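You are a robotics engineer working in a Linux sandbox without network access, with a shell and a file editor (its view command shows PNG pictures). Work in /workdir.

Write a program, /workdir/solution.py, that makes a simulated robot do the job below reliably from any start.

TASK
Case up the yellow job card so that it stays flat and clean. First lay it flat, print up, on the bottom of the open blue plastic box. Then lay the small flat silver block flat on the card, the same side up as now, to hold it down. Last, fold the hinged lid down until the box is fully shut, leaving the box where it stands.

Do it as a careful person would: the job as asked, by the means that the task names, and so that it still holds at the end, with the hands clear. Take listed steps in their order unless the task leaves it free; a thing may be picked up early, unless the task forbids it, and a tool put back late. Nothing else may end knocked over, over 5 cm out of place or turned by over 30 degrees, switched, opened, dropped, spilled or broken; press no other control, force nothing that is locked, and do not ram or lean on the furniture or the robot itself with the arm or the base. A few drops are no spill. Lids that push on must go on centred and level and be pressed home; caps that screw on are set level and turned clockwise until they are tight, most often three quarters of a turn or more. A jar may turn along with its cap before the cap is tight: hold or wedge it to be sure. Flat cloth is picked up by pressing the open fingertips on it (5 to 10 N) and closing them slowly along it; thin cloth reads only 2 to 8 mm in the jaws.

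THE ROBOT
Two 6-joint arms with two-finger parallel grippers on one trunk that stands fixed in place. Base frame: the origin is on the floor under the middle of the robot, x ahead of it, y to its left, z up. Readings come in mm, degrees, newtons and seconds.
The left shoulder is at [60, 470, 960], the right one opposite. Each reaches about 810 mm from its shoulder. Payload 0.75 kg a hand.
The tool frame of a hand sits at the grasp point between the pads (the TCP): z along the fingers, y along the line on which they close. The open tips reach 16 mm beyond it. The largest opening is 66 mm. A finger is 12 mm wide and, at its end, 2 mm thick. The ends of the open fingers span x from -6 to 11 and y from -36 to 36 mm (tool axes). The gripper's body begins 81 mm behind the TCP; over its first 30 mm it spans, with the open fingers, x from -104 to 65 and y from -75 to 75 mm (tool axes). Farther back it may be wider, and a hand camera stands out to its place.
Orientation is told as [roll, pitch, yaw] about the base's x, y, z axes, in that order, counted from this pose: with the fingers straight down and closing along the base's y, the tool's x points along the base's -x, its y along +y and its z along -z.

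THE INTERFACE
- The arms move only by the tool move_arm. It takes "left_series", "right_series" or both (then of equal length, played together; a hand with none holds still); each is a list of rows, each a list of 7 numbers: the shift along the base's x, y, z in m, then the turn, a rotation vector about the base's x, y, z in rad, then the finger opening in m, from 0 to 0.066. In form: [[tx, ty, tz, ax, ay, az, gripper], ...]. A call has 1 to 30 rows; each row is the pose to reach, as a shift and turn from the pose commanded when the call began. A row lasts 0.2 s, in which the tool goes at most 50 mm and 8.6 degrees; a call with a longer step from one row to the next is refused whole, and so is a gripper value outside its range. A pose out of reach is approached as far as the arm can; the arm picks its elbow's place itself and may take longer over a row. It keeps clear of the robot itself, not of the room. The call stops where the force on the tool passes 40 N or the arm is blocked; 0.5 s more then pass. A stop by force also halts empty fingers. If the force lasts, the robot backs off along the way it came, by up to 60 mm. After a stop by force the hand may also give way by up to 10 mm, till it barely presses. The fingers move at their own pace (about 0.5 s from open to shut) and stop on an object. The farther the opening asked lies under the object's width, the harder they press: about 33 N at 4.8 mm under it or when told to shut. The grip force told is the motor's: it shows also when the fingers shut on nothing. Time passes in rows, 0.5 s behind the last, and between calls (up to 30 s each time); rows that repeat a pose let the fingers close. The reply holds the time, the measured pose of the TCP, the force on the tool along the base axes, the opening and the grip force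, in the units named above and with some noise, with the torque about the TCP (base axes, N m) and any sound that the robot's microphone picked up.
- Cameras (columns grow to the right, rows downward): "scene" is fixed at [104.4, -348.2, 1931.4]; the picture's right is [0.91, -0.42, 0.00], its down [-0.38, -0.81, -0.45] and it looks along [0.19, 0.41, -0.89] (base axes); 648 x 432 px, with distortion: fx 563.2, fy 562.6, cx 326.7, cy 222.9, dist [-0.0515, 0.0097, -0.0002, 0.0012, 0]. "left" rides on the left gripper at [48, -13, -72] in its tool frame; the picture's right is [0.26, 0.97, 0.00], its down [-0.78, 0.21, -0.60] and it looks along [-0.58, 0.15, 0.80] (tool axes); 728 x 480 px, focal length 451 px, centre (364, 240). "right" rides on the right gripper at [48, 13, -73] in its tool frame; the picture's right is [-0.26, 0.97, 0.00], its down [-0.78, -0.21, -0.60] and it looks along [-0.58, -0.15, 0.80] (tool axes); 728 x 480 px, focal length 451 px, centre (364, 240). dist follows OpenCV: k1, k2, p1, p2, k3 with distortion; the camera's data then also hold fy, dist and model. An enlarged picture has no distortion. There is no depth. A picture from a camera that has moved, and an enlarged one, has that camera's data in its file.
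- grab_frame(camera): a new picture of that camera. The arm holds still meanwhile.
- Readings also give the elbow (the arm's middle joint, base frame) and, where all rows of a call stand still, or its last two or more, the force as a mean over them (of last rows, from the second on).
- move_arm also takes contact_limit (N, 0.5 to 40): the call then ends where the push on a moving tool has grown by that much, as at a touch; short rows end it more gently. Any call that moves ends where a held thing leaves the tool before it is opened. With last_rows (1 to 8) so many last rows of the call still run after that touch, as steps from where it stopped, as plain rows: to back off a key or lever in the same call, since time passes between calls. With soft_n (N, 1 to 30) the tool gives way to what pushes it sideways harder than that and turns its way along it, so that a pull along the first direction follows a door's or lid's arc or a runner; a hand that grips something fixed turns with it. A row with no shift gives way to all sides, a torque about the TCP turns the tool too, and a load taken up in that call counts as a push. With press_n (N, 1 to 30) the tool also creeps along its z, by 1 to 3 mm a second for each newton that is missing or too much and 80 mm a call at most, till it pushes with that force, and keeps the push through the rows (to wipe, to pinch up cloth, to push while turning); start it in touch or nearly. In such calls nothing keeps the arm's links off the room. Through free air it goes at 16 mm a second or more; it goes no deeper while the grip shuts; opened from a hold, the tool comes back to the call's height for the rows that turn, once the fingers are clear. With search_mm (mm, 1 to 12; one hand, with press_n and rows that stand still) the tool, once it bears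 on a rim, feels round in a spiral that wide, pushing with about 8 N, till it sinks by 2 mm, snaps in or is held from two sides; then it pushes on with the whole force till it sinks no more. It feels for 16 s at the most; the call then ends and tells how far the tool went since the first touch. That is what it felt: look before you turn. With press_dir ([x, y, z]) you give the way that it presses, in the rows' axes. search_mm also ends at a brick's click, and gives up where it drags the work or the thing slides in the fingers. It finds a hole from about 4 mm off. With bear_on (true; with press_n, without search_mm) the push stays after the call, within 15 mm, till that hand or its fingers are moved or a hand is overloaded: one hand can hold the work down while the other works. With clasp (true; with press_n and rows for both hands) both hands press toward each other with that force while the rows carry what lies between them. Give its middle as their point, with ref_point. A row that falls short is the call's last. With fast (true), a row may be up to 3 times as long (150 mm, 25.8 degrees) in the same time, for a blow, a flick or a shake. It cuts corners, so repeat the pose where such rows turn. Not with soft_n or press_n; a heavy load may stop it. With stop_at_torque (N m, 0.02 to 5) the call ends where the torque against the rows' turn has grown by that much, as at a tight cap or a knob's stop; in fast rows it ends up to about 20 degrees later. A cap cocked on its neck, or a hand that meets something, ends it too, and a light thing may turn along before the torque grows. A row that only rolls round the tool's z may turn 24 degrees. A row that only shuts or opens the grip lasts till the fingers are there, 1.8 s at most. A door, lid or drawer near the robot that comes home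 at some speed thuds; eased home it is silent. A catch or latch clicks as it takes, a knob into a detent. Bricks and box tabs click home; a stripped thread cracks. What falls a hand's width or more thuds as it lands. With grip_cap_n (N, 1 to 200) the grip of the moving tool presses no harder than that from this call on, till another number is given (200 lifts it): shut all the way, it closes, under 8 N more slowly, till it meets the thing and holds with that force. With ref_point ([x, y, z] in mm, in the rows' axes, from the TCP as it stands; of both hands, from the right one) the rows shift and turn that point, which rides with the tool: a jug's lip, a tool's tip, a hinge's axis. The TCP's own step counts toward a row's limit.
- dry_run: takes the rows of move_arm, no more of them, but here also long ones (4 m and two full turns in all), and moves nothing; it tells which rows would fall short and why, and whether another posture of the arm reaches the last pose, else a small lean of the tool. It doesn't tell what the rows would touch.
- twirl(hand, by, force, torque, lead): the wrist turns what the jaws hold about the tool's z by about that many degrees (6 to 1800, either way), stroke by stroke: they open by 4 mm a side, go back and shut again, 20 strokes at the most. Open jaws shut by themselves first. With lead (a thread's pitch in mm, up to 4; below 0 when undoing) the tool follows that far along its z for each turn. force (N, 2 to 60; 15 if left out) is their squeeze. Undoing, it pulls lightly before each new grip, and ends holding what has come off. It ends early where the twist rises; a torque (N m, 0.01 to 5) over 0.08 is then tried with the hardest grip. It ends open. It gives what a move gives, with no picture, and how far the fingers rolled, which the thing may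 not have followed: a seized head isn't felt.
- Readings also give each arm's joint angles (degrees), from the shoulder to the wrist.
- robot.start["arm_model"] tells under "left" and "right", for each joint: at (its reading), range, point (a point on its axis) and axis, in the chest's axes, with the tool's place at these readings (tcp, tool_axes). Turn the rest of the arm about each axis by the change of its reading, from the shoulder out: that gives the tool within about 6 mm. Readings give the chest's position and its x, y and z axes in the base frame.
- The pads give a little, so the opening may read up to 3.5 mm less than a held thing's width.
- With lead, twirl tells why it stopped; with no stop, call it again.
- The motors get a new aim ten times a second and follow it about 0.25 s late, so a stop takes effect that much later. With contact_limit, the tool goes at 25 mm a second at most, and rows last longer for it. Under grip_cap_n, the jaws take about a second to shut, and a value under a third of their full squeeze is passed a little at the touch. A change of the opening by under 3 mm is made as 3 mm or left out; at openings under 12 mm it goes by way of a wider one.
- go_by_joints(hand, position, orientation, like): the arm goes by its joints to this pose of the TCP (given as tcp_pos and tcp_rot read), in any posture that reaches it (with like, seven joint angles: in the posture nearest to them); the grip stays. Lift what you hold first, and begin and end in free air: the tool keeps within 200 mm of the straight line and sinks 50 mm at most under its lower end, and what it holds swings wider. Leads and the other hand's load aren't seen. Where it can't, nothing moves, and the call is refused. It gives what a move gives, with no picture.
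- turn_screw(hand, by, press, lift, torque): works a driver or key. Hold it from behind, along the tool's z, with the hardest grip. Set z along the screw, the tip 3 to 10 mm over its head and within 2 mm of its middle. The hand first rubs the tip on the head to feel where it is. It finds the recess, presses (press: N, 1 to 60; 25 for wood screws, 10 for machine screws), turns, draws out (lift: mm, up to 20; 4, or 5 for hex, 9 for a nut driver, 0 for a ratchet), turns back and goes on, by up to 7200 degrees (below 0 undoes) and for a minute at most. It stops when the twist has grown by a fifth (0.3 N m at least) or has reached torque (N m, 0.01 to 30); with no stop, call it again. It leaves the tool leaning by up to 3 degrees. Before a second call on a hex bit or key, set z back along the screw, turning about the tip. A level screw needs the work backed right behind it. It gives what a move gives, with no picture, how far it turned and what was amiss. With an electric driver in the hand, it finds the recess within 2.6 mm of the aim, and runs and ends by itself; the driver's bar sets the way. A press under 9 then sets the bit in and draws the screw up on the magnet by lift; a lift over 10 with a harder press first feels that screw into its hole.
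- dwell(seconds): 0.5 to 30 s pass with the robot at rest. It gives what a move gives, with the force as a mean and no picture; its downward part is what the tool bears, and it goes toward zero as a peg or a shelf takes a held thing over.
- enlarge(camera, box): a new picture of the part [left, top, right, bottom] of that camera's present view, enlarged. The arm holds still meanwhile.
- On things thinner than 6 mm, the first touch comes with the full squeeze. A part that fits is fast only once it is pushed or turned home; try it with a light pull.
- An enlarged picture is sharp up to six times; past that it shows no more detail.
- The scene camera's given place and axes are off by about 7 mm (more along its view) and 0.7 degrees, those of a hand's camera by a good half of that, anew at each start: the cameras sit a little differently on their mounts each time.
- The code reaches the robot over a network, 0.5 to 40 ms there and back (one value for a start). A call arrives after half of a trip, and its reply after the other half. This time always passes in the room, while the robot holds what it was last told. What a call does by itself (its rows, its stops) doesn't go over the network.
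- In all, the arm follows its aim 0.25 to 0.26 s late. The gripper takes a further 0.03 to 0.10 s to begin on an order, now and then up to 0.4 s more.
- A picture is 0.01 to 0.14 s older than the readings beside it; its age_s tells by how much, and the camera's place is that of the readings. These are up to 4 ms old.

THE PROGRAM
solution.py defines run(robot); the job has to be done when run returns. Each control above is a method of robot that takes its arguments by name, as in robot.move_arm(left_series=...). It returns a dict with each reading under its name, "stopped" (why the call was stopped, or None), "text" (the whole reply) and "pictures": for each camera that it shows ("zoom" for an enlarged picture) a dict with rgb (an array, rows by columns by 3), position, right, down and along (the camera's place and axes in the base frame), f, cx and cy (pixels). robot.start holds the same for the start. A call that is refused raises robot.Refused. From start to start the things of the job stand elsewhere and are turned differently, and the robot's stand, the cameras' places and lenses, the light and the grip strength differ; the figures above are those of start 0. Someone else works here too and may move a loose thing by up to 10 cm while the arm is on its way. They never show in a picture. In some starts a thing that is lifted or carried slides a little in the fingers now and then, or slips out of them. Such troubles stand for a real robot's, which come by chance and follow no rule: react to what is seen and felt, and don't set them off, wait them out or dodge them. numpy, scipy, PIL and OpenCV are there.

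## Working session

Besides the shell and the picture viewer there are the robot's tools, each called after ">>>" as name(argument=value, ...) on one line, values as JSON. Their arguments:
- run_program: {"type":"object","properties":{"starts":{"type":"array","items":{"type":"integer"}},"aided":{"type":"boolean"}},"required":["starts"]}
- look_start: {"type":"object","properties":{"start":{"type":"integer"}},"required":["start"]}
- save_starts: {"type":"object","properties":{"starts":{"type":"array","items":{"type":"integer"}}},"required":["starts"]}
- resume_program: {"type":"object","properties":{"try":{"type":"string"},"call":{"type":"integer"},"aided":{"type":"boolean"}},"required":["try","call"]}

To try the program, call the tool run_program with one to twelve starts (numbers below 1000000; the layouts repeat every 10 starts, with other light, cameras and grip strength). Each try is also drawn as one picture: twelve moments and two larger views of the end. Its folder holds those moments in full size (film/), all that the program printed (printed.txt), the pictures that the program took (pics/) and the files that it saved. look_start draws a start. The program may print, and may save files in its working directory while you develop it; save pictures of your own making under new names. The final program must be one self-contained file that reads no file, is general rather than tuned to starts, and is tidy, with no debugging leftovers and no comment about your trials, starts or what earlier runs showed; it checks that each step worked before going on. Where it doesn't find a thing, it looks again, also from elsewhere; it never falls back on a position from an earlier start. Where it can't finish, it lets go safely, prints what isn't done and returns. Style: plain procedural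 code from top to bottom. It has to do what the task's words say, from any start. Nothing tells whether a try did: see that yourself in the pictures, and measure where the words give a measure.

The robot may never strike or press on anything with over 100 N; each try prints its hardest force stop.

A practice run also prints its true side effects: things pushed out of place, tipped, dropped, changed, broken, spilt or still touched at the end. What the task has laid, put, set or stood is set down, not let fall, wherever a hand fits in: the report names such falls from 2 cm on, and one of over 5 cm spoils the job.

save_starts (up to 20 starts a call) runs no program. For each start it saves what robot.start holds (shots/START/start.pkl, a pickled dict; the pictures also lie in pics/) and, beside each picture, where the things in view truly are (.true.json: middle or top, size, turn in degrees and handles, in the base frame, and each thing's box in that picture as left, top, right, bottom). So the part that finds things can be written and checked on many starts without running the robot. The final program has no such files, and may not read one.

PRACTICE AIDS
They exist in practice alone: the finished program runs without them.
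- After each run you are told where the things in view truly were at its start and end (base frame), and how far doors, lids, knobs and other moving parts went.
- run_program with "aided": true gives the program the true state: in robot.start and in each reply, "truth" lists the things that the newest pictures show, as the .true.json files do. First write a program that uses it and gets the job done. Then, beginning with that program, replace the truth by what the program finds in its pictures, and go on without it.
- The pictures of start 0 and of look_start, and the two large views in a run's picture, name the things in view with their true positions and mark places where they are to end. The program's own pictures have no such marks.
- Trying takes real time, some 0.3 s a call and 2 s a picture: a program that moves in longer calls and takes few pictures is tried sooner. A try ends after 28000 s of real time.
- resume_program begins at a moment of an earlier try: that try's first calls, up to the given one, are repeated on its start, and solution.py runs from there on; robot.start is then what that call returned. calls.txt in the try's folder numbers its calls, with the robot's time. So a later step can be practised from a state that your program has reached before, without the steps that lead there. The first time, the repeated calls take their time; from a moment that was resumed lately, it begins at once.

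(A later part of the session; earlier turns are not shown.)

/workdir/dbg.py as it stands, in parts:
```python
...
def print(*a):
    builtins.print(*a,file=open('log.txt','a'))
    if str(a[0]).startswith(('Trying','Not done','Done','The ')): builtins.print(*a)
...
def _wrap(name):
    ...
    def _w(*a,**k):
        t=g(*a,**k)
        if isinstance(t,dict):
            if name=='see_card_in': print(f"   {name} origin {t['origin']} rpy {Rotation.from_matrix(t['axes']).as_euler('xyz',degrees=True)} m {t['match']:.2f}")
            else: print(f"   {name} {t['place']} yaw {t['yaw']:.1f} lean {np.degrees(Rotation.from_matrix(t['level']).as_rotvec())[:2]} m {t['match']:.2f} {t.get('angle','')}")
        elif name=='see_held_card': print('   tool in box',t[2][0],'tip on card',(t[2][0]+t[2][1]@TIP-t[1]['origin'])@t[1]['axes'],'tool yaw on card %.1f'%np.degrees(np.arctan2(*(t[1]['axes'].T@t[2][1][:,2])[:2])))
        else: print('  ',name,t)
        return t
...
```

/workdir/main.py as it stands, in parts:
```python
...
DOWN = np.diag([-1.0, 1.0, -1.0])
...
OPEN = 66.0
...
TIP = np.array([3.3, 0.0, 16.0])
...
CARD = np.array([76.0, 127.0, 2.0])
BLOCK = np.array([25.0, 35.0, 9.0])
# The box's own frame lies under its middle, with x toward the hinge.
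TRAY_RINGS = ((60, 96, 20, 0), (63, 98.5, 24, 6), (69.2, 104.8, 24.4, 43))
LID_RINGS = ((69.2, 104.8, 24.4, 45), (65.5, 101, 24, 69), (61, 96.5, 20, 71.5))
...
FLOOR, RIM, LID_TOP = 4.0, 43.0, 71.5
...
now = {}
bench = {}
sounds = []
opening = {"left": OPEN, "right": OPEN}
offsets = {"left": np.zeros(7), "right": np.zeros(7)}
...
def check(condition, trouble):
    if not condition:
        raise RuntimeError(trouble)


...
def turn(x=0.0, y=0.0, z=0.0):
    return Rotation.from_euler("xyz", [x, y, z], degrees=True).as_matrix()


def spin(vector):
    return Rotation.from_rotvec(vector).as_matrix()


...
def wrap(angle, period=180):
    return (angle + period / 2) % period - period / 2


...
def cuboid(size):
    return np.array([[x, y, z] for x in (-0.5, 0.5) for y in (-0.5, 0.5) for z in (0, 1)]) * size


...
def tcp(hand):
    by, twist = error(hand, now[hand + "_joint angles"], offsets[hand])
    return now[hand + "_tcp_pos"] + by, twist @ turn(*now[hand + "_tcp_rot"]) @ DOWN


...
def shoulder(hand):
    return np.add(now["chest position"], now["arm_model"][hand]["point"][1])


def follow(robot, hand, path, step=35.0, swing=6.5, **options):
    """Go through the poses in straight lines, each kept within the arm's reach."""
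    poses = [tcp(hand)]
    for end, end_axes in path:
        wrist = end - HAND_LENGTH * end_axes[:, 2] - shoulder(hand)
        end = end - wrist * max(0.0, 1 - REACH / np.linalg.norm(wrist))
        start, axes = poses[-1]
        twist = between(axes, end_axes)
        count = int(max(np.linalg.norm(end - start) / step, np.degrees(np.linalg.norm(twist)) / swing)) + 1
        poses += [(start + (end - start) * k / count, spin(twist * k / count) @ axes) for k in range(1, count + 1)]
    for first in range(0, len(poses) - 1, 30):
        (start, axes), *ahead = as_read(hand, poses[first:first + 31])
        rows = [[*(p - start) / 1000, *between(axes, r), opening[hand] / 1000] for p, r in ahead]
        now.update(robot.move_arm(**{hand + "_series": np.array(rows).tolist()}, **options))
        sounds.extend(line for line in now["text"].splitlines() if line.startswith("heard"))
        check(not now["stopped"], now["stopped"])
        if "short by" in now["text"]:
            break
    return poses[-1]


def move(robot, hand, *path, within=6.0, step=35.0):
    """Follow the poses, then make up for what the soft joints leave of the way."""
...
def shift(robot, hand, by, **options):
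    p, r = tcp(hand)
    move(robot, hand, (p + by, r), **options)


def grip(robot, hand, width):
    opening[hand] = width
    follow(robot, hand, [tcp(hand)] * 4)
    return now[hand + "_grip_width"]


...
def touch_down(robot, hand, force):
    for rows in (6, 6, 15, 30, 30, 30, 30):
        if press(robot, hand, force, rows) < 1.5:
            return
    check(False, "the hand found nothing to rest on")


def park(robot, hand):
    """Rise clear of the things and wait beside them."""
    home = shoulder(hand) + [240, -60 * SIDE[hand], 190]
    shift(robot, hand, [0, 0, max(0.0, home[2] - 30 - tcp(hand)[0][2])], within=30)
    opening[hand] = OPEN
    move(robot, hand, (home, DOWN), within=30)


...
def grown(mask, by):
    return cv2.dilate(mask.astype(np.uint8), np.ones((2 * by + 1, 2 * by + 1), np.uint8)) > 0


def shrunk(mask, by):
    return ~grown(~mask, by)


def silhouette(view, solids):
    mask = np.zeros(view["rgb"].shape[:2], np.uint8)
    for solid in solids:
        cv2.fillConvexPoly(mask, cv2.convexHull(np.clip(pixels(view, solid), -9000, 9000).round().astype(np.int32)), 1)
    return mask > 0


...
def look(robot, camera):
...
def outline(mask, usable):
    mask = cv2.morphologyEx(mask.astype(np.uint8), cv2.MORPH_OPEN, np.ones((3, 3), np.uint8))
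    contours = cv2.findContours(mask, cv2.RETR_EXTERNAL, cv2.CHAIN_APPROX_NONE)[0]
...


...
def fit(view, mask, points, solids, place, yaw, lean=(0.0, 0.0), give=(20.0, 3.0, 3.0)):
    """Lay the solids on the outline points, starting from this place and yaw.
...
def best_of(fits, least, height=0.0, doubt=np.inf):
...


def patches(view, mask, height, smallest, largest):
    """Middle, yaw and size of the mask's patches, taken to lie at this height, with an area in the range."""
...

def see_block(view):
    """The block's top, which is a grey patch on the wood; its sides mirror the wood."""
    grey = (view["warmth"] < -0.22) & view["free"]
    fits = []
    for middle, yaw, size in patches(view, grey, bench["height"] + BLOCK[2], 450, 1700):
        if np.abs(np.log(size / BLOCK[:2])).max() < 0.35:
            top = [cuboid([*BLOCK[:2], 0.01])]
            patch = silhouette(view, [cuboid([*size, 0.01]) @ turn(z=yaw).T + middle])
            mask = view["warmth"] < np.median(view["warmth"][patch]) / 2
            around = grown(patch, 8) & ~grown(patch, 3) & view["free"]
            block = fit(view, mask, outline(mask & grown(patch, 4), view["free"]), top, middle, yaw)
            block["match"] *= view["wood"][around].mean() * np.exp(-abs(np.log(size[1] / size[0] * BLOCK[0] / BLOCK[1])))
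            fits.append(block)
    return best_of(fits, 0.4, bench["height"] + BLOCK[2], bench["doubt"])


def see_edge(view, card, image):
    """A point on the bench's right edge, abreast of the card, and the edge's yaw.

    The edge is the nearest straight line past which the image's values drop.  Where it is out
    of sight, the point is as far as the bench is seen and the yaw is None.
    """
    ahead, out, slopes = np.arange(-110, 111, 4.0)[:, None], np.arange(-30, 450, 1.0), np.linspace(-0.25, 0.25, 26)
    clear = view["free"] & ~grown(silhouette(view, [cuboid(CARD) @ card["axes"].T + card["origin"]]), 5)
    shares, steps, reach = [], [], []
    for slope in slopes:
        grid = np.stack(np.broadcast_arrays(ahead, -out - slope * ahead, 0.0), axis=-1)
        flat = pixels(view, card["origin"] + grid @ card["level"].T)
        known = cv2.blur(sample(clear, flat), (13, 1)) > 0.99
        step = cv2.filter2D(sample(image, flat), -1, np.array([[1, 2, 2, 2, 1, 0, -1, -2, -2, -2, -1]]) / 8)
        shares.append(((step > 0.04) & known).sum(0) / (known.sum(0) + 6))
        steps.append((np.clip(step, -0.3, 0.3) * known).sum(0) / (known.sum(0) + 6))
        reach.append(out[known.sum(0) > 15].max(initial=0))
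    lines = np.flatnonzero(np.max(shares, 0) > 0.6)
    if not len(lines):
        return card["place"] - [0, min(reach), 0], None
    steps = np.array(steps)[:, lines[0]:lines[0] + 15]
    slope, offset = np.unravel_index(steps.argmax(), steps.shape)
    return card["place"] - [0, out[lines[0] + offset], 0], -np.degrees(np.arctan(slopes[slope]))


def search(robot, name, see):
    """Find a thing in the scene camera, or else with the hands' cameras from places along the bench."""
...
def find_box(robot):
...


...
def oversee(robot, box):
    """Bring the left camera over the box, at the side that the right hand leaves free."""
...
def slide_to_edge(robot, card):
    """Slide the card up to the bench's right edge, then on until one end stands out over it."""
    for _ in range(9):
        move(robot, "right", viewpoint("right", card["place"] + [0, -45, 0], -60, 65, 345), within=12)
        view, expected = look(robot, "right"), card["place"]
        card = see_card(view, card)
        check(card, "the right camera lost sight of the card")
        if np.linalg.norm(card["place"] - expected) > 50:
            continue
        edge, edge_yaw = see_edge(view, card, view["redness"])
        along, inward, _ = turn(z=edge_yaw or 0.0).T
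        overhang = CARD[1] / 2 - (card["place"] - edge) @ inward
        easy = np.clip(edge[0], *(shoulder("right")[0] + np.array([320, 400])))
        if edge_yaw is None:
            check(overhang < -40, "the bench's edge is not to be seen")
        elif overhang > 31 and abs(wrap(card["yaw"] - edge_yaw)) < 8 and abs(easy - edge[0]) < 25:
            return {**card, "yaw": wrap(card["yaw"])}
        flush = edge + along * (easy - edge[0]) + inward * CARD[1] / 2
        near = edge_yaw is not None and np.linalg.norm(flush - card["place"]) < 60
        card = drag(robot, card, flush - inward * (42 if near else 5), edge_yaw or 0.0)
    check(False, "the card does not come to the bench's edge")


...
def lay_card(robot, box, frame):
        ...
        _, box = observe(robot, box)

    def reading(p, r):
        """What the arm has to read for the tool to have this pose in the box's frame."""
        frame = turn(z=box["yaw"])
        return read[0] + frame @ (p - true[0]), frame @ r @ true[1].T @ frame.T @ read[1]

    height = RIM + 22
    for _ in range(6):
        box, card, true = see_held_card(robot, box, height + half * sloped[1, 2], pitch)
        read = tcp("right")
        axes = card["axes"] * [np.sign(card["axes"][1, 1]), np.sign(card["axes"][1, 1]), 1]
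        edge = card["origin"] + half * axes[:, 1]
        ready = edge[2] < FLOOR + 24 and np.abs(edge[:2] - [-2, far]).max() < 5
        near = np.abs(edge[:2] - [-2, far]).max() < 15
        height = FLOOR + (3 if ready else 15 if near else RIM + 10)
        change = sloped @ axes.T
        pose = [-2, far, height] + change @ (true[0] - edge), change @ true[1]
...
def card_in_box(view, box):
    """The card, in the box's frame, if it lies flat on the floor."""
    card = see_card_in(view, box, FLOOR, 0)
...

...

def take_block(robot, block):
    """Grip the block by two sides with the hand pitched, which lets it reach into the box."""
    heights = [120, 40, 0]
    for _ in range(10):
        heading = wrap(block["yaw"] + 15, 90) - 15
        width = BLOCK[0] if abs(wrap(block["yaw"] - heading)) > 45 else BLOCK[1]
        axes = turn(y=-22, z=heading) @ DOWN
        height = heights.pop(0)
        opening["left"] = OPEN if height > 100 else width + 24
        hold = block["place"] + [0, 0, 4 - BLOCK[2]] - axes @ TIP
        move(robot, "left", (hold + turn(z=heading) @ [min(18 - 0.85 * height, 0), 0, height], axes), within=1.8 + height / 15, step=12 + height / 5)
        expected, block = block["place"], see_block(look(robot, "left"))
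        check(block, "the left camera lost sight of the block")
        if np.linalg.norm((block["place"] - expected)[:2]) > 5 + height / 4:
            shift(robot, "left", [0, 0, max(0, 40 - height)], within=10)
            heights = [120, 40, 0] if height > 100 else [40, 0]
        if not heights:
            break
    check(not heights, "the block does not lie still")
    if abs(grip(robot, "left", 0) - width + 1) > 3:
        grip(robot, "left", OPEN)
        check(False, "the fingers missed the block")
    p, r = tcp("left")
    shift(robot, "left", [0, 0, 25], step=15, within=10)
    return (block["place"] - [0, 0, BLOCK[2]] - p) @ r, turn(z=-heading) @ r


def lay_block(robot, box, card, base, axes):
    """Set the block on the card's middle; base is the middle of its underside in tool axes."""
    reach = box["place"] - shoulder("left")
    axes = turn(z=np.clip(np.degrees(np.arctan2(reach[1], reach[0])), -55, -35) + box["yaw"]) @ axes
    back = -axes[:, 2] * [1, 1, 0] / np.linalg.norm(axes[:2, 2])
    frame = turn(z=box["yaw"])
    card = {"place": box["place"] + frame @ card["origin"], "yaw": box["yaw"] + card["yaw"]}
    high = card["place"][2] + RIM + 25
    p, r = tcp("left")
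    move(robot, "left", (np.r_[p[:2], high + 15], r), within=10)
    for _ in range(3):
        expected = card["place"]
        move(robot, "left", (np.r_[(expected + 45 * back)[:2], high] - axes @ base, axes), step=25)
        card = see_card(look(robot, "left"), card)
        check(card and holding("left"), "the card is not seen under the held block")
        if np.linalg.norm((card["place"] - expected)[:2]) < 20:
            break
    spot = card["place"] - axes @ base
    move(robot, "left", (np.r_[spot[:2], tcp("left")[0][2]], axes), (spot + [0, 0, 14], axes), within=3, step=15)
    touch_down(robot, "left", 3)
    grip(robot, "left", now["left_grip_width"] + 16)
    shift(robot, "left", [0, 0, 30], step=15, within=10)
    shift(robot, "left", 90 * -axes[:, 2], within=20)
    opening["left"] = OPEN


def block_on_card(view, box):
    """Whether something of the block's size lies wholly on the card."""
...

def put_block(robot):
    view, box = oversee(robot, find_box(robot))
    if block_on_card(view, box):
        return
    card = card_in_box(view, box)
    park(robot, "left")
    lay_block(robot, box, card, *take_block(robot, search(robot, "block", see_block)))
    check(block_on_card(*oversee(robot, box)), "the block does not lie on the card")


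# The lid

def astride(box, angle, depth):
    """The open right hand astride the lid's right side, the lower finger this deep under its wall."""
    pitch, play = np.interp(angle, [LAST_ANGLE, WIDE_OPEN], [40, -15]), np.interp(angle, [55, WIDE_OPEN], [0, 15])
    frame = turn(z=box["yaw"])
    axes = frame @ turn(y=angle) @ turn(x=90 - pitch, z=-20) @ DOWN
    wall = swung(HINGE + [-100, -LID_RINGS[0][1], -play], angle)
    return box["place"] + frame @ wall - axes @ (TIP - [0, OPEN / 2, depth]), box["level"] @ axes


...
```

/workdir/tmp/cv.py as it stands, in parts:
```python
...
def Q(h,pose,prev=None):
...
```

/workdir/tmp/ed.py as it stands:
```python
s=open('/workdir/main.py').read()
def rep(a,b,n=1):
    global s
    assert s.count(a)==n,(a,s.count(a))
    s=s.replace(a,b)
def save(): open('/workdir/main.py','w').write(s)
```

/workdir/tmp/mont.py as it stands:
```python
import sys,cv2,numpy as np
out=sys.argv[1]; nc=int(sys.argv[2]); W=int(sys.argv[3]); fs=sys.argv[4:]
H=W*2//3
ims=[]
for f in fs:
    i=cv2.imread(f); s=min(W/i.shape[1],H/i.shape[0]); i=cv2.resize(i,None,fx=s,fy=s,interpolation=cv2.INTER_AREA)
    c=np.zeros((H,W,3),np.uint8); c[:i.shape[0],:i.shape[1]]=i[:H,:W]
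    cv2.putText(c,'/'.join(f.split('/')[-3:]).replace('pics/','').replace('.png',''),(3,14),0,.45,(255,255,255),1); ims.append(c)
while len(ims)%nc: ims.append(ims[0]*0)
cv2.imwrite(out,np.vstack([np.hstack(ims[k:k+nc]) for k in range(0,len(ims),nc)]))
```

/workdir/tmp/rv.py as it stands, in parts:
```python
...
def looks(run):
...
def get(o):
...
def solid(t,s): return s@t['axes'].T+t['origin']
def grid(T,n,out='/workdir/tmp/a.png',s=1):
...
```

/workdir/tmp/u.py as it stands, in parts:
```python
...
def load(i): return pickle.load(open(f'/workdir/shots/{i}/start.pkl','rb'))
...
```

View /workdir/runs/026_start65/film.png

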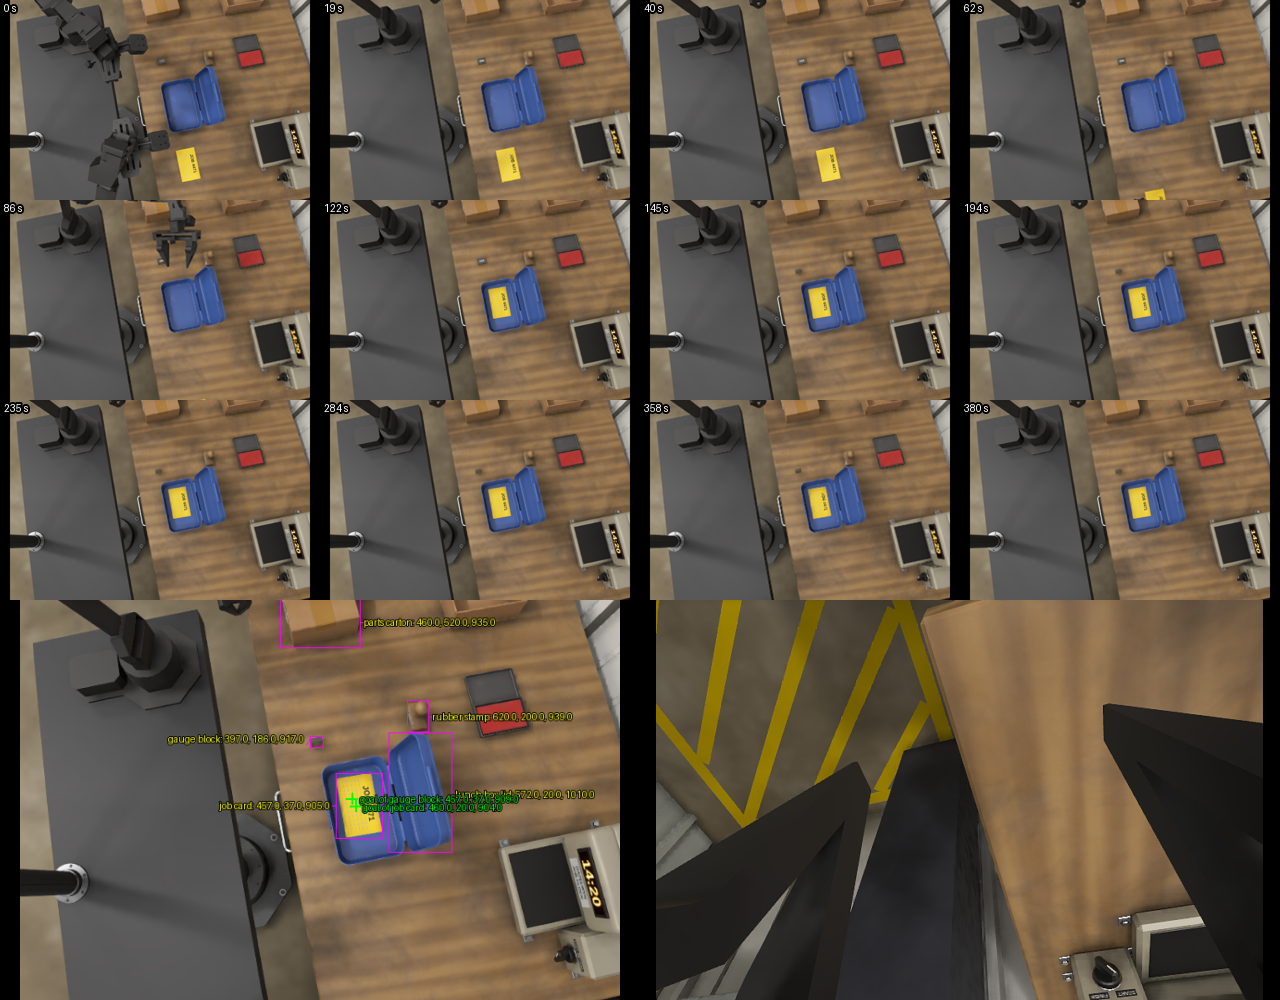

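```bash
cd /workdir && cat > tmp/bl.py <<'E'
import re,sys,glob,numpy as np
for r in sorted(sum((glob.glob(f'/workdir/runs/{a}_*/log.txt') for a in sys.argv[1:]),[])):
    out=[];who=''
    for l in open(r):
        m=re.match(r' l t=\S+ \[(.*?)\] \[(.*?)\] err.* w (\S+)',l)
        if m:
            p=np.array(m[2].split(),float)
            if m[1].endswith('take_block>grip') and float(m[3])<40: out.append(f'| tip {p[2]-seen+9-13.6:.1f} seenz {seen:.0f} w')
            if 'block' in m[1] and float(m[3])<30 and out and out[-1]!=m[3]: out.append(m[3])
        elif l.startswith('LOOK'): who=l
        elif l.startswith('   see_block ['): seen=float(l.split('[')[1].split(']')[0].split()[2])
        elif l.startswith('   TRUE') and who.endswith('lay_block]\n'):
            m=re.search(r'block (\[.*?\]) (\S+) t(\S+)',l)
            if m: out.append(f'(dz {p[2]-eval(m[1])[2]:.0f} tilt {m[3]})')
    print(r.split('/')[-2][2:],' '.join(out)[:170])
E
python3 tmp/bl.py 020 021 022 025 026
```

```text
0_start0 | tip 4.9 seenz 911 w 24.0 23.8 (dz 19 tilt 2) 23.8
0_start21 | tip 7.7 seenz 909 w 24.0 (dz 17 tilt 1) 24.0
0_start24 | tip 5.0 seenz 909 w 24.1 (dz 16 tilt 1) 24.1
0_start27 | tip 5.9 seenz 907 w 24.2 (dz 11 tilt 2) 24.2
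0_start29 | tip 7.4 seenz 911 w 24.0 (dz 15 tilt 3) 24.0
0_start32 | tip 7.0 seenz 909 w 24.1 (dz 16 tilt 1) 24.1
0_start33 | tip 4.8 seenz 907 w 24.2 (dz 14 tilt 2) 24.2
0_start8 | tip 6.1 seenz 909 w 23.9 (dz 15 tilt 1) 23.9
1_start40 
1_start41 | tip 5.6 seenz 910 w 23.9 (dz 14 tilt 1) 23.9
1_start42 | tip 7.5 seenz 909 w 24.1 0.0 | tip 5.4 seenz 909 w 24.1 (dz 15 tilt 2) 24.1
1_start43 | tip 5.1 seenz 908 w 24.0 (dz 14 tilt 3) 24.0
1_start44 | tip 8.4 seenz 909 w 23.9 (dz 20 tilt 5) 23.9
1_start45 | tip 7.3 seenz 908 w 24.2 (dz 14 tilt 0) 24.2
1_start46 | tip 4.5 seenz 908 w 24.1 (dz 17 tilt 5) 23.8
1_start47 | tip 5.4 seenz 907 w 24.1 (dz 10 tilt 2) 24.1
1_start48 | tip 5.9 seenz 909 w 24.1 (dz 14 tilt 1) 24.1
1_start49 | tip 6.8 seenz 912 w 24.1 (dz 14 tilt 4) 24.1
1_start50 
1_start57 | tip 6.1 seenz 907 w 24.2 (dz 11 tilt 2) 24.2
2_start40 | tip 6.3 seenz 910 w 24.0 (dz 15 tilt 1) 24.0
2_start50 | tip 6.2 seenz 911 w 24.1 (dz 17 tilt 3) 24.1
2_start51 | tip 5.8 seenz 911 w 24.0 (dz 14 tilt 1) 24.0
2_start52 | tip 5.4 seenz 909 w 23.9 0.0 | tip 4.0 seenz 909 w 23.9 (dz 13 tilt 0) 23.9
2_start54 | tip 7.6 seenz 910 w 23.9 (dz 19 tilt 2) 23.9
2_start60 | tip 7.7 seenz 911 w 24.2 (dz 17 tilt 2) 24.2
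5_start61 | tip 6.4 seenz 911 w 24.0 (dz 18 tilt 1) 24.0
5_start70 | tip 7.1 seenz 912 w 24.0 (dz 20 tilt 1) 24.0
6_start62 | tip 6.5 seenz 911 w 24.1 (dz 15 tilt 0) 24.1
6_start63 | tip 8.9 seenz 909 w 24.0 (dz 16 tilt 0) 24.0
6_start64 | tip 8.1 seenz 913 w 24.1 (dz 21 tilt 1) 24.1
6_start65 | tip 6.2 seenz 916 w 24.1 0.0
6_start66 | tip 5.0 seenz 913 w 24.1 (dz 19 tilt 1) 24.1
6_start67 | tip 5.3 seenz 912 w 24.1 (dz 18 tilt 1) 24.1
6_start68 | tip 4.8 seenz 913 w 24.0 (dz 19 tilt 1) 24.0
6_start69 | tip 4.2 seenz 909 w 24.0 (dz 13 tilt 0) 24.0
6_start71 | tip 4.8 seenz 908 w 24.0 24.8 0.0 | tip 7.6 seenz 908 w 24.0 25.0 0.0 | tip 5.0 seenz 908 w 24.0 (dz 14 tilt 1) 24.0
6_start80 | tip 3.5 seenz 911 w 23.9 (dz 16 tilt 0) 23.9
```

```bash
cd /workdir/tmp; cat > t8.py <<'E'
from rv import *
T=[]
for run,k in (('026_start62',None),('026_start71',None)):
    L=[o for o in looks(run) if 'take_block' in o['head']]
    T+=[cv2.imread(o['file']) for o in L[:3]] if run.endswith('62') else [cv2.imread(L[-1]['file'])]
L=[o for o in looks('026_start65') if o['cam']=='left' and 'put_block>search' in o['head']]
T+=[cv2.imread(o['file']) for o in L[:2]]
grid(T,3,s=0.75)
E
python3 t8.py; grep -h -o '"name": "gauge block".\{0,300\}' ../shots/0/pics/*scene.true.json | head -2; python3 -c "
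import json,glob
for x in json.load(open(glob.glob('../shots/0/pics/*scene.true.json')[0])) if 1 else []:
    print(x) if isinstance(x,dict) and 'block' in x.get('name','') else None"
```

```text
"name": "gauge block", "centre": [370.0, 280.0, 904.0], "size": [35.0, 25.0, 9.0], "yaw": 0.0, "tilt": 0, "foot_top_z": [900.0, 909.0], "box": [302, 147, 322, 163]}, {"name": "lunch box lid", "centre": [522.0, 70.0, 1010.0], "handles": [[524.0, 70.0, 1081.0]], "moves": "turns", "axis": [0.0, 1.0, 0.0], "pivot": [481.0, 
```

View /workdir/tmp/a.png

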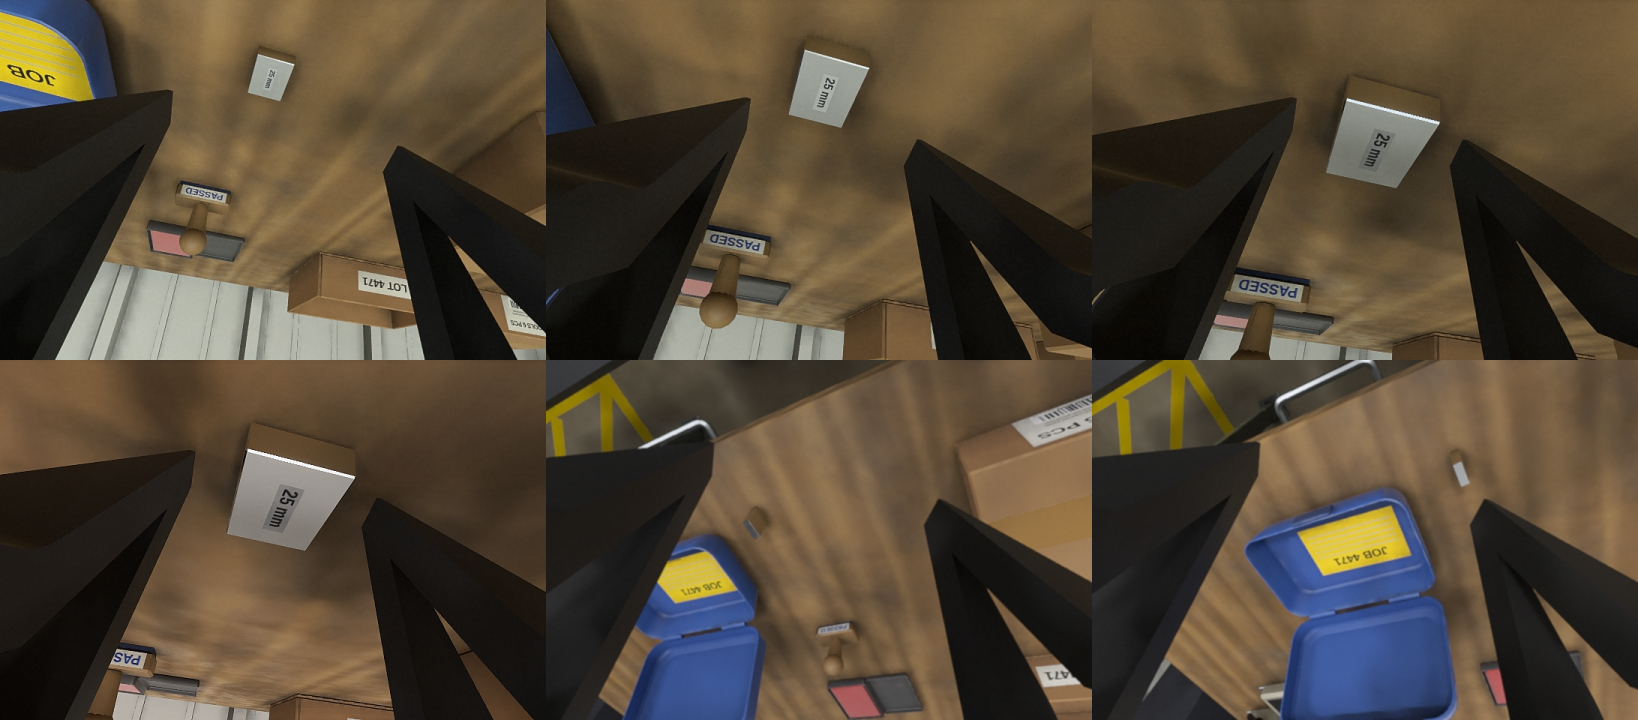

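```bash
cd /workdir; cat e8.py | head -20; grep -n "" runs/026_start62/calls.txt | sed -n '108,135p' | cut -c1-90; grep -n "put_block>.*observe" runs/026_start62/log.txt | cut -c1-80; cd tmp; cat > cv3.py <<'E'
from cv import *
for b in ([370,280,915],[420,230,915],[370,180,915],[370,230,915]):
    for hd,pt in ((-15,35),(-15,-45),(20,35),(-105,-45),(75,-45),(-90,-22)):
        R=turn(y=pt,z=hd)@DOWN; p=np.array(b,float)-R@TIP; q,t=Q('left',(p,R))
        print(b[:2],hd,pt,q[idx].round().astype(int),'wrist %.0f'%np.linalg.norm(p-200*R[:,2]-shoulder('left')),'res %.0f'%t[:,6].max()) if b[1]!=230 or b[0]==420 else 0
E
python3 cv3.py
```

```text
def run(robot):
    now.update(robot.start)
    bench.update(height=899, doubt=25.0)
    mount["left"]=(np.array([0,0,0.]),0.9); mount["right"]=(np.array([2,-2.8,-2.1]),0.9)
    box = see_box(look(robot, "right"), dict(place=np.array([457,22,900.]),yaw=0), (105,))
    move(robot, "right", astride(box, box["angle"], -40), within=4)
    see_box(look(robot,"right"),box); look(robot,"left")
    move(robot, "right", astride(box, box["angle"], 16), within=3, step=15)
    see_box(look(robot,"right"),box); look(robot,"left")
    move(robot, "right", *[astride(box, angle, 16) for angle in (100,95,90,85)], within=3)
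    look(robot,"right"); look(robot,"left")
108:108 127.2 s move_arm
109:109 128.1 s move_arm
110:110 129.0 s move_arm
111:111 130.0 s move_arm
112:112 132.3 s move_arm
113:113 133.0 s move_arm
114:114 133.1 s grab_frame
115:115 135.3 s move_arm
116:116 136.0 s move_arm
117:117 137.8 s move_arm
118:118 139.7 s move_arm
119:119 142.1 s move_arm
120:120 143.2 s move_arm
121:121 144.2 s move_arm
122:122 145.3 s move_arm
123:123 149.8 s move_arm
124:124 149.8 s grab_frame
125:125 150.7 s move_arm
126:126 153.6 s move_arm
127:127 153.7 s grab_frame
128:128 156.3 s move_arm
129:129 156.3 s grab_frame
130:130 161.1 s move_arm
131:131 161.1 s grab_frame
132:132 163.7 s move_arm
133:133 164.4 s move_arm
134:134 164.4 s grab_frame
135:135 165.4 s move_arm
167:LOOK left t=114.8 [put_block>oversee>observe]
210:LOOK left t=149.8 [put_block>oversee>observe]
[370, 280] -15 35 [ 27  30  79   7 105  12] wrist 503 res 0
[370, 280] -15 -45 [ 42 -12 143 -69  20  88] wrist 249 res 0
[370, 280] 20 35 [19 24 89 21 95 35] wrist 472 res 0
[370, 280] -105 -45 [   7   10  116   48   70 -121] wrist 369 res 0
[370, 280] 75 -45 [ 51  22  97 -35  91 135] wrist 445 res 0
[370, 280] -90 -22 [ 20   1 117  25  56 -83] wrist 365 res 0
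[420, 230] -15 35 [ 29  46  51   9 117  16] wrist 569 res 0
[420, 230] -15 -45 [ 43   0 129 -65  22  84] wrist 314 res 0
[420, 230] 20 35 [ 22  37  68  23 102  42] wrist 534 res 0
[420, 230] -105 -45 [  13   19  102   49   70 -114] wrist 425 res 0
[420, 230] 75 -45 [ 50  35  75 -36  98 129] wrist 513 res 0
[420, 230] -90 -22 [ 24  12 102  24  58 -77] wrist 425 res 0
[370, 180] -15 35 [ 37  42  59  13 112  23] wrist 555 res 0
[370, 180] -15 -45 [ 57   1 127 -65  31  94] wrist 320 res 0
[370, 180] 20 35 [30 32 76 26 96 47] wrist 512 res 0
[370, 180] -105 -45 [  23   14  110   53   62 -111] wrist 393 res 0
[370, 180] 75 -45 [ 58  37  71 -32 104 134] wrist 524 res 0
[370, 180] -90 -22 [ 34   9 107  23  54 -67] wrist 407 res 0
```

```bash
cd /workdir && cat > e9.py <<'E'

def run(robot):
    now.update(robot.start); now.setdefault('arm_model',pickle.load(open('/workdir/shots/2/start.pkl','rb'))['arm_model']) if 0 else 0
    bench.update(height=900, doubt=40.0)
    print(list(robot.start))
    b=np.array([413,-15,915.])
    for heading in (-35,-55,-80):
        for height in (120,40):
            axes = turn(y=-22, z=heading) @ DOWN
            hold = b + [0, 0, 4 - BLOCK[2]] - axes @ TIP
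            move(robot, "left", (hold + turn(z=heading) @ [min(18 - 0.85 * height, 0) if height>50 else 0, 0, height+(15 if height<50 else 0)], axes), within=10)
            see_block(look(robot,'left'))
        shift(robot,'left',[0,0,80],within=20)
E
cat main.py dbg.py e9.py > solution.py
```

```text
(no output)
```

>>> resume_program(try="026_start62", call=123, aided=true)

```text
start 62: the program ran to its end; ended at 167 s after 19 calls; force stops 0; side effects: none; picture: runs/027_start62/film.png
truly, at the start (base frame, mm): job card middle [390.0, -270.0, 901.0], turned -90.0 degrees; lunch box top [410.0, -30.0, 904.0], turned -90.0 degrees; gauge block middle [370.0, 180.0, 904.0], turned 0.0 degrees; lunch box lid middle [522.0, -30.0, 1010.0], turned to 105.0 degrees (shut 0.0, open 105.0); lunch box middle [410.0, -30.0, 921.0], turned -90.0 degrees; rubber stamp middle [570.0, 150.0, 939.0], turned -90.0 degrees
truly, at the end (base frame, mm): job card middle [409.0, -11.0, 905.0], turned -92.0 degrees; lunch box top [410.0, -30.0, 904.0], turned -90.0 degrees; gauge block middle [412.0, -16.0, 911.0], turned -56.0 degrees; lunch box lid middle [522.0, -30.0, 1010.0], turned to 105.0 degrees (shut 0.0, open 105.0); lunch box middle [410.0, -30.0, 922.0], turned -90.0 degrees; rubber stamp middle [570.0, 150.0, 939.0], turned -90.0 degrees; ink pad middle [750.0, 150.0, 908.0], turned 0.0 degrees
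truly, parts that move: lunch box lid turns from 0 (shut) to 105 (open) degrees: 105 at the start, 105 to 105 on the way, 105 at the end; job clock punch button slides from 0 (shut) to 5 (open) mm: -0 at the start, -0 to -0 on the way, -0 at the end; job clock mode dial turns from 0 (shut) to 70 (open) degrees: -0 at the start, -0 to -0 on the way, -0 at the end
```

```bash
cd /workdir && grep see_block runs/027_start62/log.txt; python3 tmp/mont.py tmp/a.png 3 500 $(ls runs/027_start62/pics/*left.png | tail -6)
```

```text
   see_block None
   see_block None
   see_block None
   see_block None
   see_block None
   see_block None
```

View /workdir/tmp/a.png

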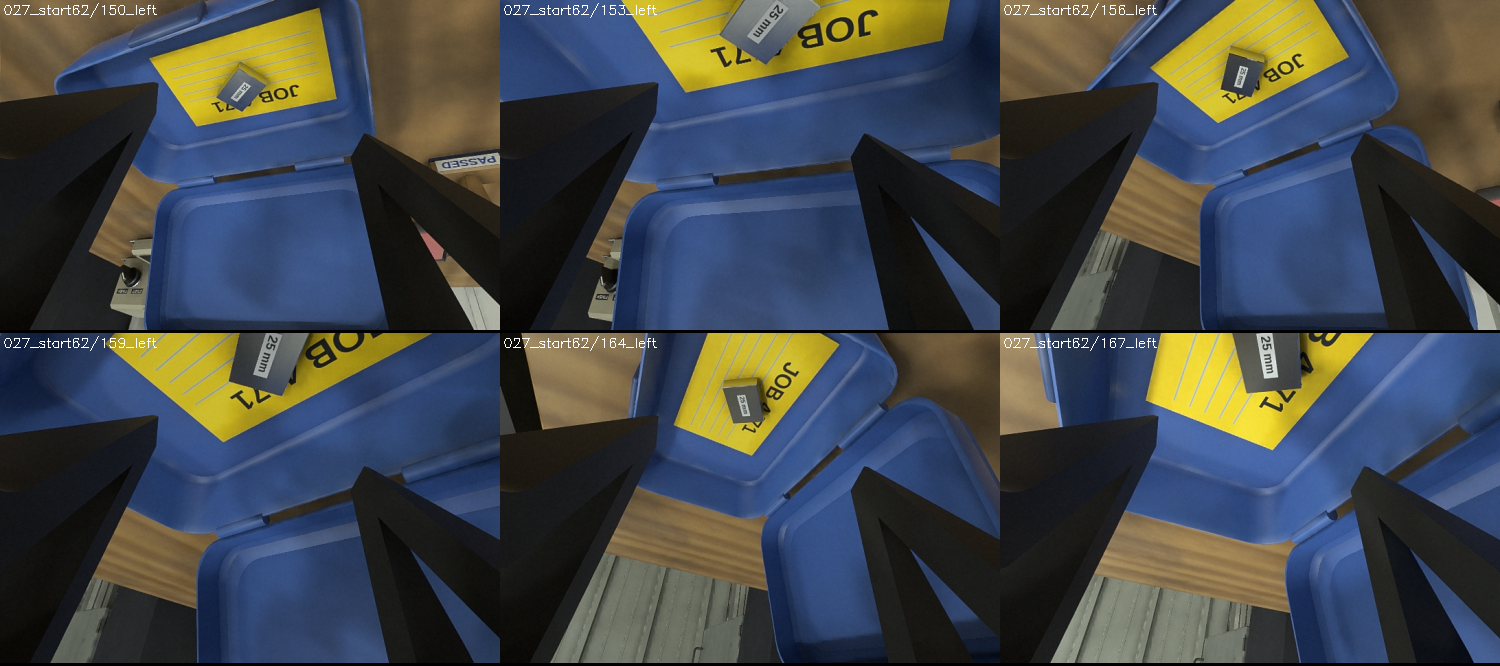

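```bash
cd /workdir && python3 - <<'E'
exec(open('tmp/ed.py').read())
s0=open('main.py').read()
rep('''BLOCK = np.array([25.0, 35.0, 9.0])
''','''BLOCK = np.array([25.0, 35.0, 9.0])
STANCES = (BLOCK, BLOCK[[2, 0, 1]], BLOCK[[2, 1, 0]])
''',1)
rep('''sounds = []
''','''untouched = {}
gripped_at = {}
sounds = []
''',1)
rep('''        sounds.extend(''','''        if opening[hand] == 0:
            gripped_at[hand] = tcp(hand)[0]
        sounds.extend(''',1)
a=s0.index('def see_block('); b=s0.index('def see_edge(')
rep(s0[a:b],'''def see_block(view, near=None):
    """The block's top, which is a grey patch; its sides mirror what it stands on.

    Near a place where it was held it may stand on any side.  "print" is the contrast on its top.
    """
    free = view["free"] & (view["warmth"] > -1.3)
    grey = (view["warmth"] < -0.22) & free
    fits = []
    for size in STANCES[:1 if near is None else 3]:
        area = size[0] * size[1]
        for mask in (grey, grown(shrunk(grey, 3), 3)):
            for middle, yaw, sides in patches(view, mask, bench["height"] + size[2], area / 2, area * 2):
                if np.abs(np.log(sides / size[:2])).max() > 0.35 or (near is not None and np.linalg.norm((middle - near)[:2]) > 130):
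                    continue
                patch = silhouette(view, [cuboid([*sides, 0.01]) @ turn(z=yaw).T + middle])
                face = (view["warmth"] < np.median(view["warmth"][patch]) / 2) & free
                around = grown(patch, 8) & ~grown(patch, 3) & view["free"]
                block = fit(view, face, outline(face & grown(patch, 4), view["free"]), [cuboid([*size[:2], 0.01])], middle, yaw)
                block["match"] *= (view["wood"] | view["yellow"] | view["blue"])[around].mean()
                block["match"] *= np.exp(-abs(np.log(sides[1] / sides[0] * size[0] / size[1])))
                light = view["rgb"][..., 1][silhouette(view, [cuboid([0.4 * sides[0], 0.6 * sides[1], 0]) @ turn(z=yaw).T + middle])]
                fits.append({**block, "size": size, "print": light.std() / light.mean()})
    return best_of(fits, 0.4, bench["height"] + BLOCK[2], bench["doubt"] + (0 if near is None else 25))


''',1)
a=s0.index('def take_block('); b=s0.index('def lay_block(')
rep(s0[a:b],'''def over_block(place, heading, height):
    """The left hand, pitched so that it can reach into the box, this high over its hold on a top at this place."""
    axes = turn(y=-22, z=heading) @ DOWN
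    return place + turn(z=heading) @ [min(18 - 0.85 * height, 0), 0, height - 6] - axes @ TIP, axes


def see_dropped_block(robot):
    """Look for the block where it left the fingers."""
    spot = np.r_[gripped_at["left"][:2], bench["height"]]
    for heading in (-50, -90, -10):
        move(robot, "left", over_block(spot, heading, 165), within=15)
        block = see_block(look(robot, "left"), spot)
        if block:
            return block
    return None


def reach_block(robot, box, block):
    """Bring the open fingers down astride the block, looking at it again on the way."""
    heights = [120, 40, 0]
    for _ in range(10):
        flat = block["size"] is BLOCK
        best = -60 if flat and np.linalg.norm(block["place"] - box["place"]) < 180 else -25
        heading = wrap(block["yaw"] - best, 90 if flat else 180) + best
        width = block["size"][int(abs(wrap(block["yaw"] - heading)) < 45)]
        height = heights.pop(0)
        opening["left"] = OPEN if height > 100 else width + 24
        move(robot, "left", over_block(block["place"], heading, height), within=1.8 + height / 15, step=12 + height / 5)
        expected, block = block["place"], see_block(look(robot, "left"), block["place"] if untouched else None)
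        check(block, "the left camera lost sight of the block")
        if np.linalg.norm(block["place"] - expected) > 5 + height / 4:
            shift(robot, "left", [0, 0, max(0, 40 - height)], within=10)
            heights = [120, 40, 0] if height > 100 else [40, 0]
        if not heights:
            return {**block, "heading": heading, "width": width}
    check(False, "the block does not lie still")


def take_block(robot, block):
    """Grip and lift the block; gives the middle of its underside in tool axes, and the tool's axes at heading 0."""
    if abs(grip(robot, "left", 0) - block["width"] + 1) > 3:
        grip(robot, "left", OPEN)
        check(False, "the fingers missed the block")
    p, r = tcp("left")
    shift(robot, "left", [0, 0, 25], step=15, within=10)
    return (block["place"] - [0, 0, block["size"][2]] - p) @ r, turn(z=-block["heading"]) @ r


def let_go(robot):
    """Set the held block down, and draw the hand back along its fingers."""
    touch_down(robot, "left", 3)
    grip(robot, "left", now["left_grip_width"] + 16)
    shift(robot, "left", [0, 0, 30], step=15, within=10)
    shift(robot, "left", -90 * tcp("left")[1][:, 2], within=20)
    opening["left"] = OPEN


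def roll_block(robot, box, block):
    """Roll the block onto its next side, where it first lay; the hand leans over the box's tray for it."""
    p, r = tcp("left")
    if block["size"] is BLOCK and np.linalg.norm(block["place"] - box["place"]) > 180:
        leaning = spin(r[:, 1] * np.radians(-20)) @ r
        move(robot, "left", (p + (r - leaning) @ TIP + [0, 0, 2], leaning), within=2.5)
    take_block(robot, block)
    p, r = tcp("left")
    spot = np.r_[untouched["place"][:2], bench["height"]]
    tray = box["place"] + turn(z=box["yaw"]) @ [-50, 0, 0] - spot
    heading = np.degrees(np.arctan2(tray[1], tray[0]))
    high = spot[2] + RIM + 60
    upright, rolled = (turn(y=pitch, z=heading) @ DOWN for pitch in (0, 42))
    move(robot, "left", (np.r_[p[:2], high], r), (np.r_[spot[:2], high], upright), within=10)
    move(robot, "left", (spot + [0, 0, 32] - rolled @ TIP, rolled), within=4, step=15)
    let_go(robot)


''',1)
rep('''    high = card["place"][2] + RIM + 25
''','''    high = box["place"][2] + RIM + 22
''',1)
rep('''    touch_down(robot, "left", 3)
    grip(robot, "left", now["left_grip_width"] + 16)
    shift(robot, "left", [0, 0, 30], step=15, within=10)
    shift(robot, "left", 90 * -axes[:, 2], within=20)
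    opening["left"] = OPEN


def block_on_card''','''    let_go(robot)


def block_on_card''',1)
a=s0.index('def put_block('); b=s0.index('# The lid')
rep(s0[a:b],'''def put_block(robot):
    view, box = oversee(robot, find_box(robot))
    card, covered = card_in_box(view, box), block_on_card(view, box)
    block = see_dropped_block(robot) if "left" in gripped_at else None
    if covered and not (block and (np.abs((block["place"] - box["place"]) @ turn(z=box["yaw"]))[:2] < [28, 60]).all()):
        return
    if not block:
        park(robot, "left")
        block = search(robot, "block", see_block)
    block = reach_block(robot, box, block)
    if not untouched:
        untouched.update(block)
    if block["size"] is not BLOCK or block["print"] < 0.35 * untouched["print"]:
        roll_block(robot, box, block)
        check(False, "it had to be rolled toward its first side")
    lay_block(robot, box, card, *take_block(robot, block))
    check(block_on_card(*oversee(robot, box)), "the block does not lie on the card")


''',1)
rep("for _ in range(6):\n            try:","for _ in range(9):\n            try:",1)
save()
s=open('dbg.py').read()
s=s.replace("""{t.get('angle','')}")""","""{t.get('angle','')}"+(f" h{t['size'][2]:.0f} print {t['print']:.2f}" if 'size' in t else ''))""")
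open('dbg.py','w').write(s)
E
cd tmp; cat > t9.py <<'E'
from rv import *
import main_v4, multiprocessing as mp, collections
def job(a):
    run,i,o=a
    bench.update(height=900,doubt=40); main_v4.bench.update(bench)
    v=get(o); b0=main_v4.see_block(v); b=see_block(v)
    T=re.search(r'block (\[.*?\])',' '.join(o['rest'])); T=np.array(eval(T[1])) if T else None
    c=see_block(v,T) if T is not None and o['cam']=='left' else b
    m=lambda x:x['match'] if x else 0
    d=v['warmth'][silhouette(v,[solid(b0,cuboid([20,30,0]))])] if b0 else [0]
    return run,i,o['cam'],m(b0),m(b),m(c),c['size'][2] if c else 0,c['print'] if c else 0,np.percentile(d,2),np.linalg.norm(v['at']-c['place']) if c else 0, np.linalg.norm(c['place']-b0['place']) if c and b0 else 0
J=[]
for r in sorted(glob.glob('/workdir/runs/02[0-27]_*')+glob.glob('/workdir/runs/026_start65')):
    run=r.split('/')[-1]
    for i,o in enumerate(looks(run)[:50]):
        if any('see_block' in k for k in o['rest']): J.append((run,i,o))
R=mp.Pool(2).map(job,J)
for cam in('scene','left'):
    A=np.array([r[3:] for r in R if r[2]==cam and r[3]>0]); print(cam,len(A),'\n min',A.min(0).round(2).tolist(),'\n mean',A.mean(0).round(2).tolist(),'\n max',A.max(0).round(2).tolist())
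for r in R:
    if r[3]==0 or r[4]<r[3]-.1 or r[6]!=9: print(r[:3],np.round(r[3:],2).tolist())
A=np.array([r[3:] for r in R if r[2]=='left' and r[3]>0]); print(np.sort(A[A[:,6]<125,4]).round(2).tolist())
E
OMP_NUM_THREADS=1 python3 t9.py
```

```text
multiprocessing.pool.RemoteTraceback: 
"""
Traceback (most recent call last):
  File "/workdir/tmp/t9.py", line 6, in job
    v=get(o); b0=main_v4.see_block(v); b=see_block(v)
  File "/workdir/tmp/rv.py", line 39, in get
    return look(Fake(r),cam)
  File "/workdir/main.py", line 296, in look
    p, r = tcp(camera)
           ~~~^^^^^^^^
  File "/workdir/main.py", line 109, in tcp
    by, twist = error(hand, now[hand + "_joint angles"], offsets[hand])
                            ~~~^^^^^^^^^^^^^^^^^^^^^^^^
KeyError: 'left_joint angles'
"""

The above exception was the direct cause of the following exception:

Traceback (most recent call last):
  File "/workdir/tmp/t9.py", line 17, in <module>
    R=mp.Pool(2).map(job,J)
KeyError: 'left_joint angles'
```

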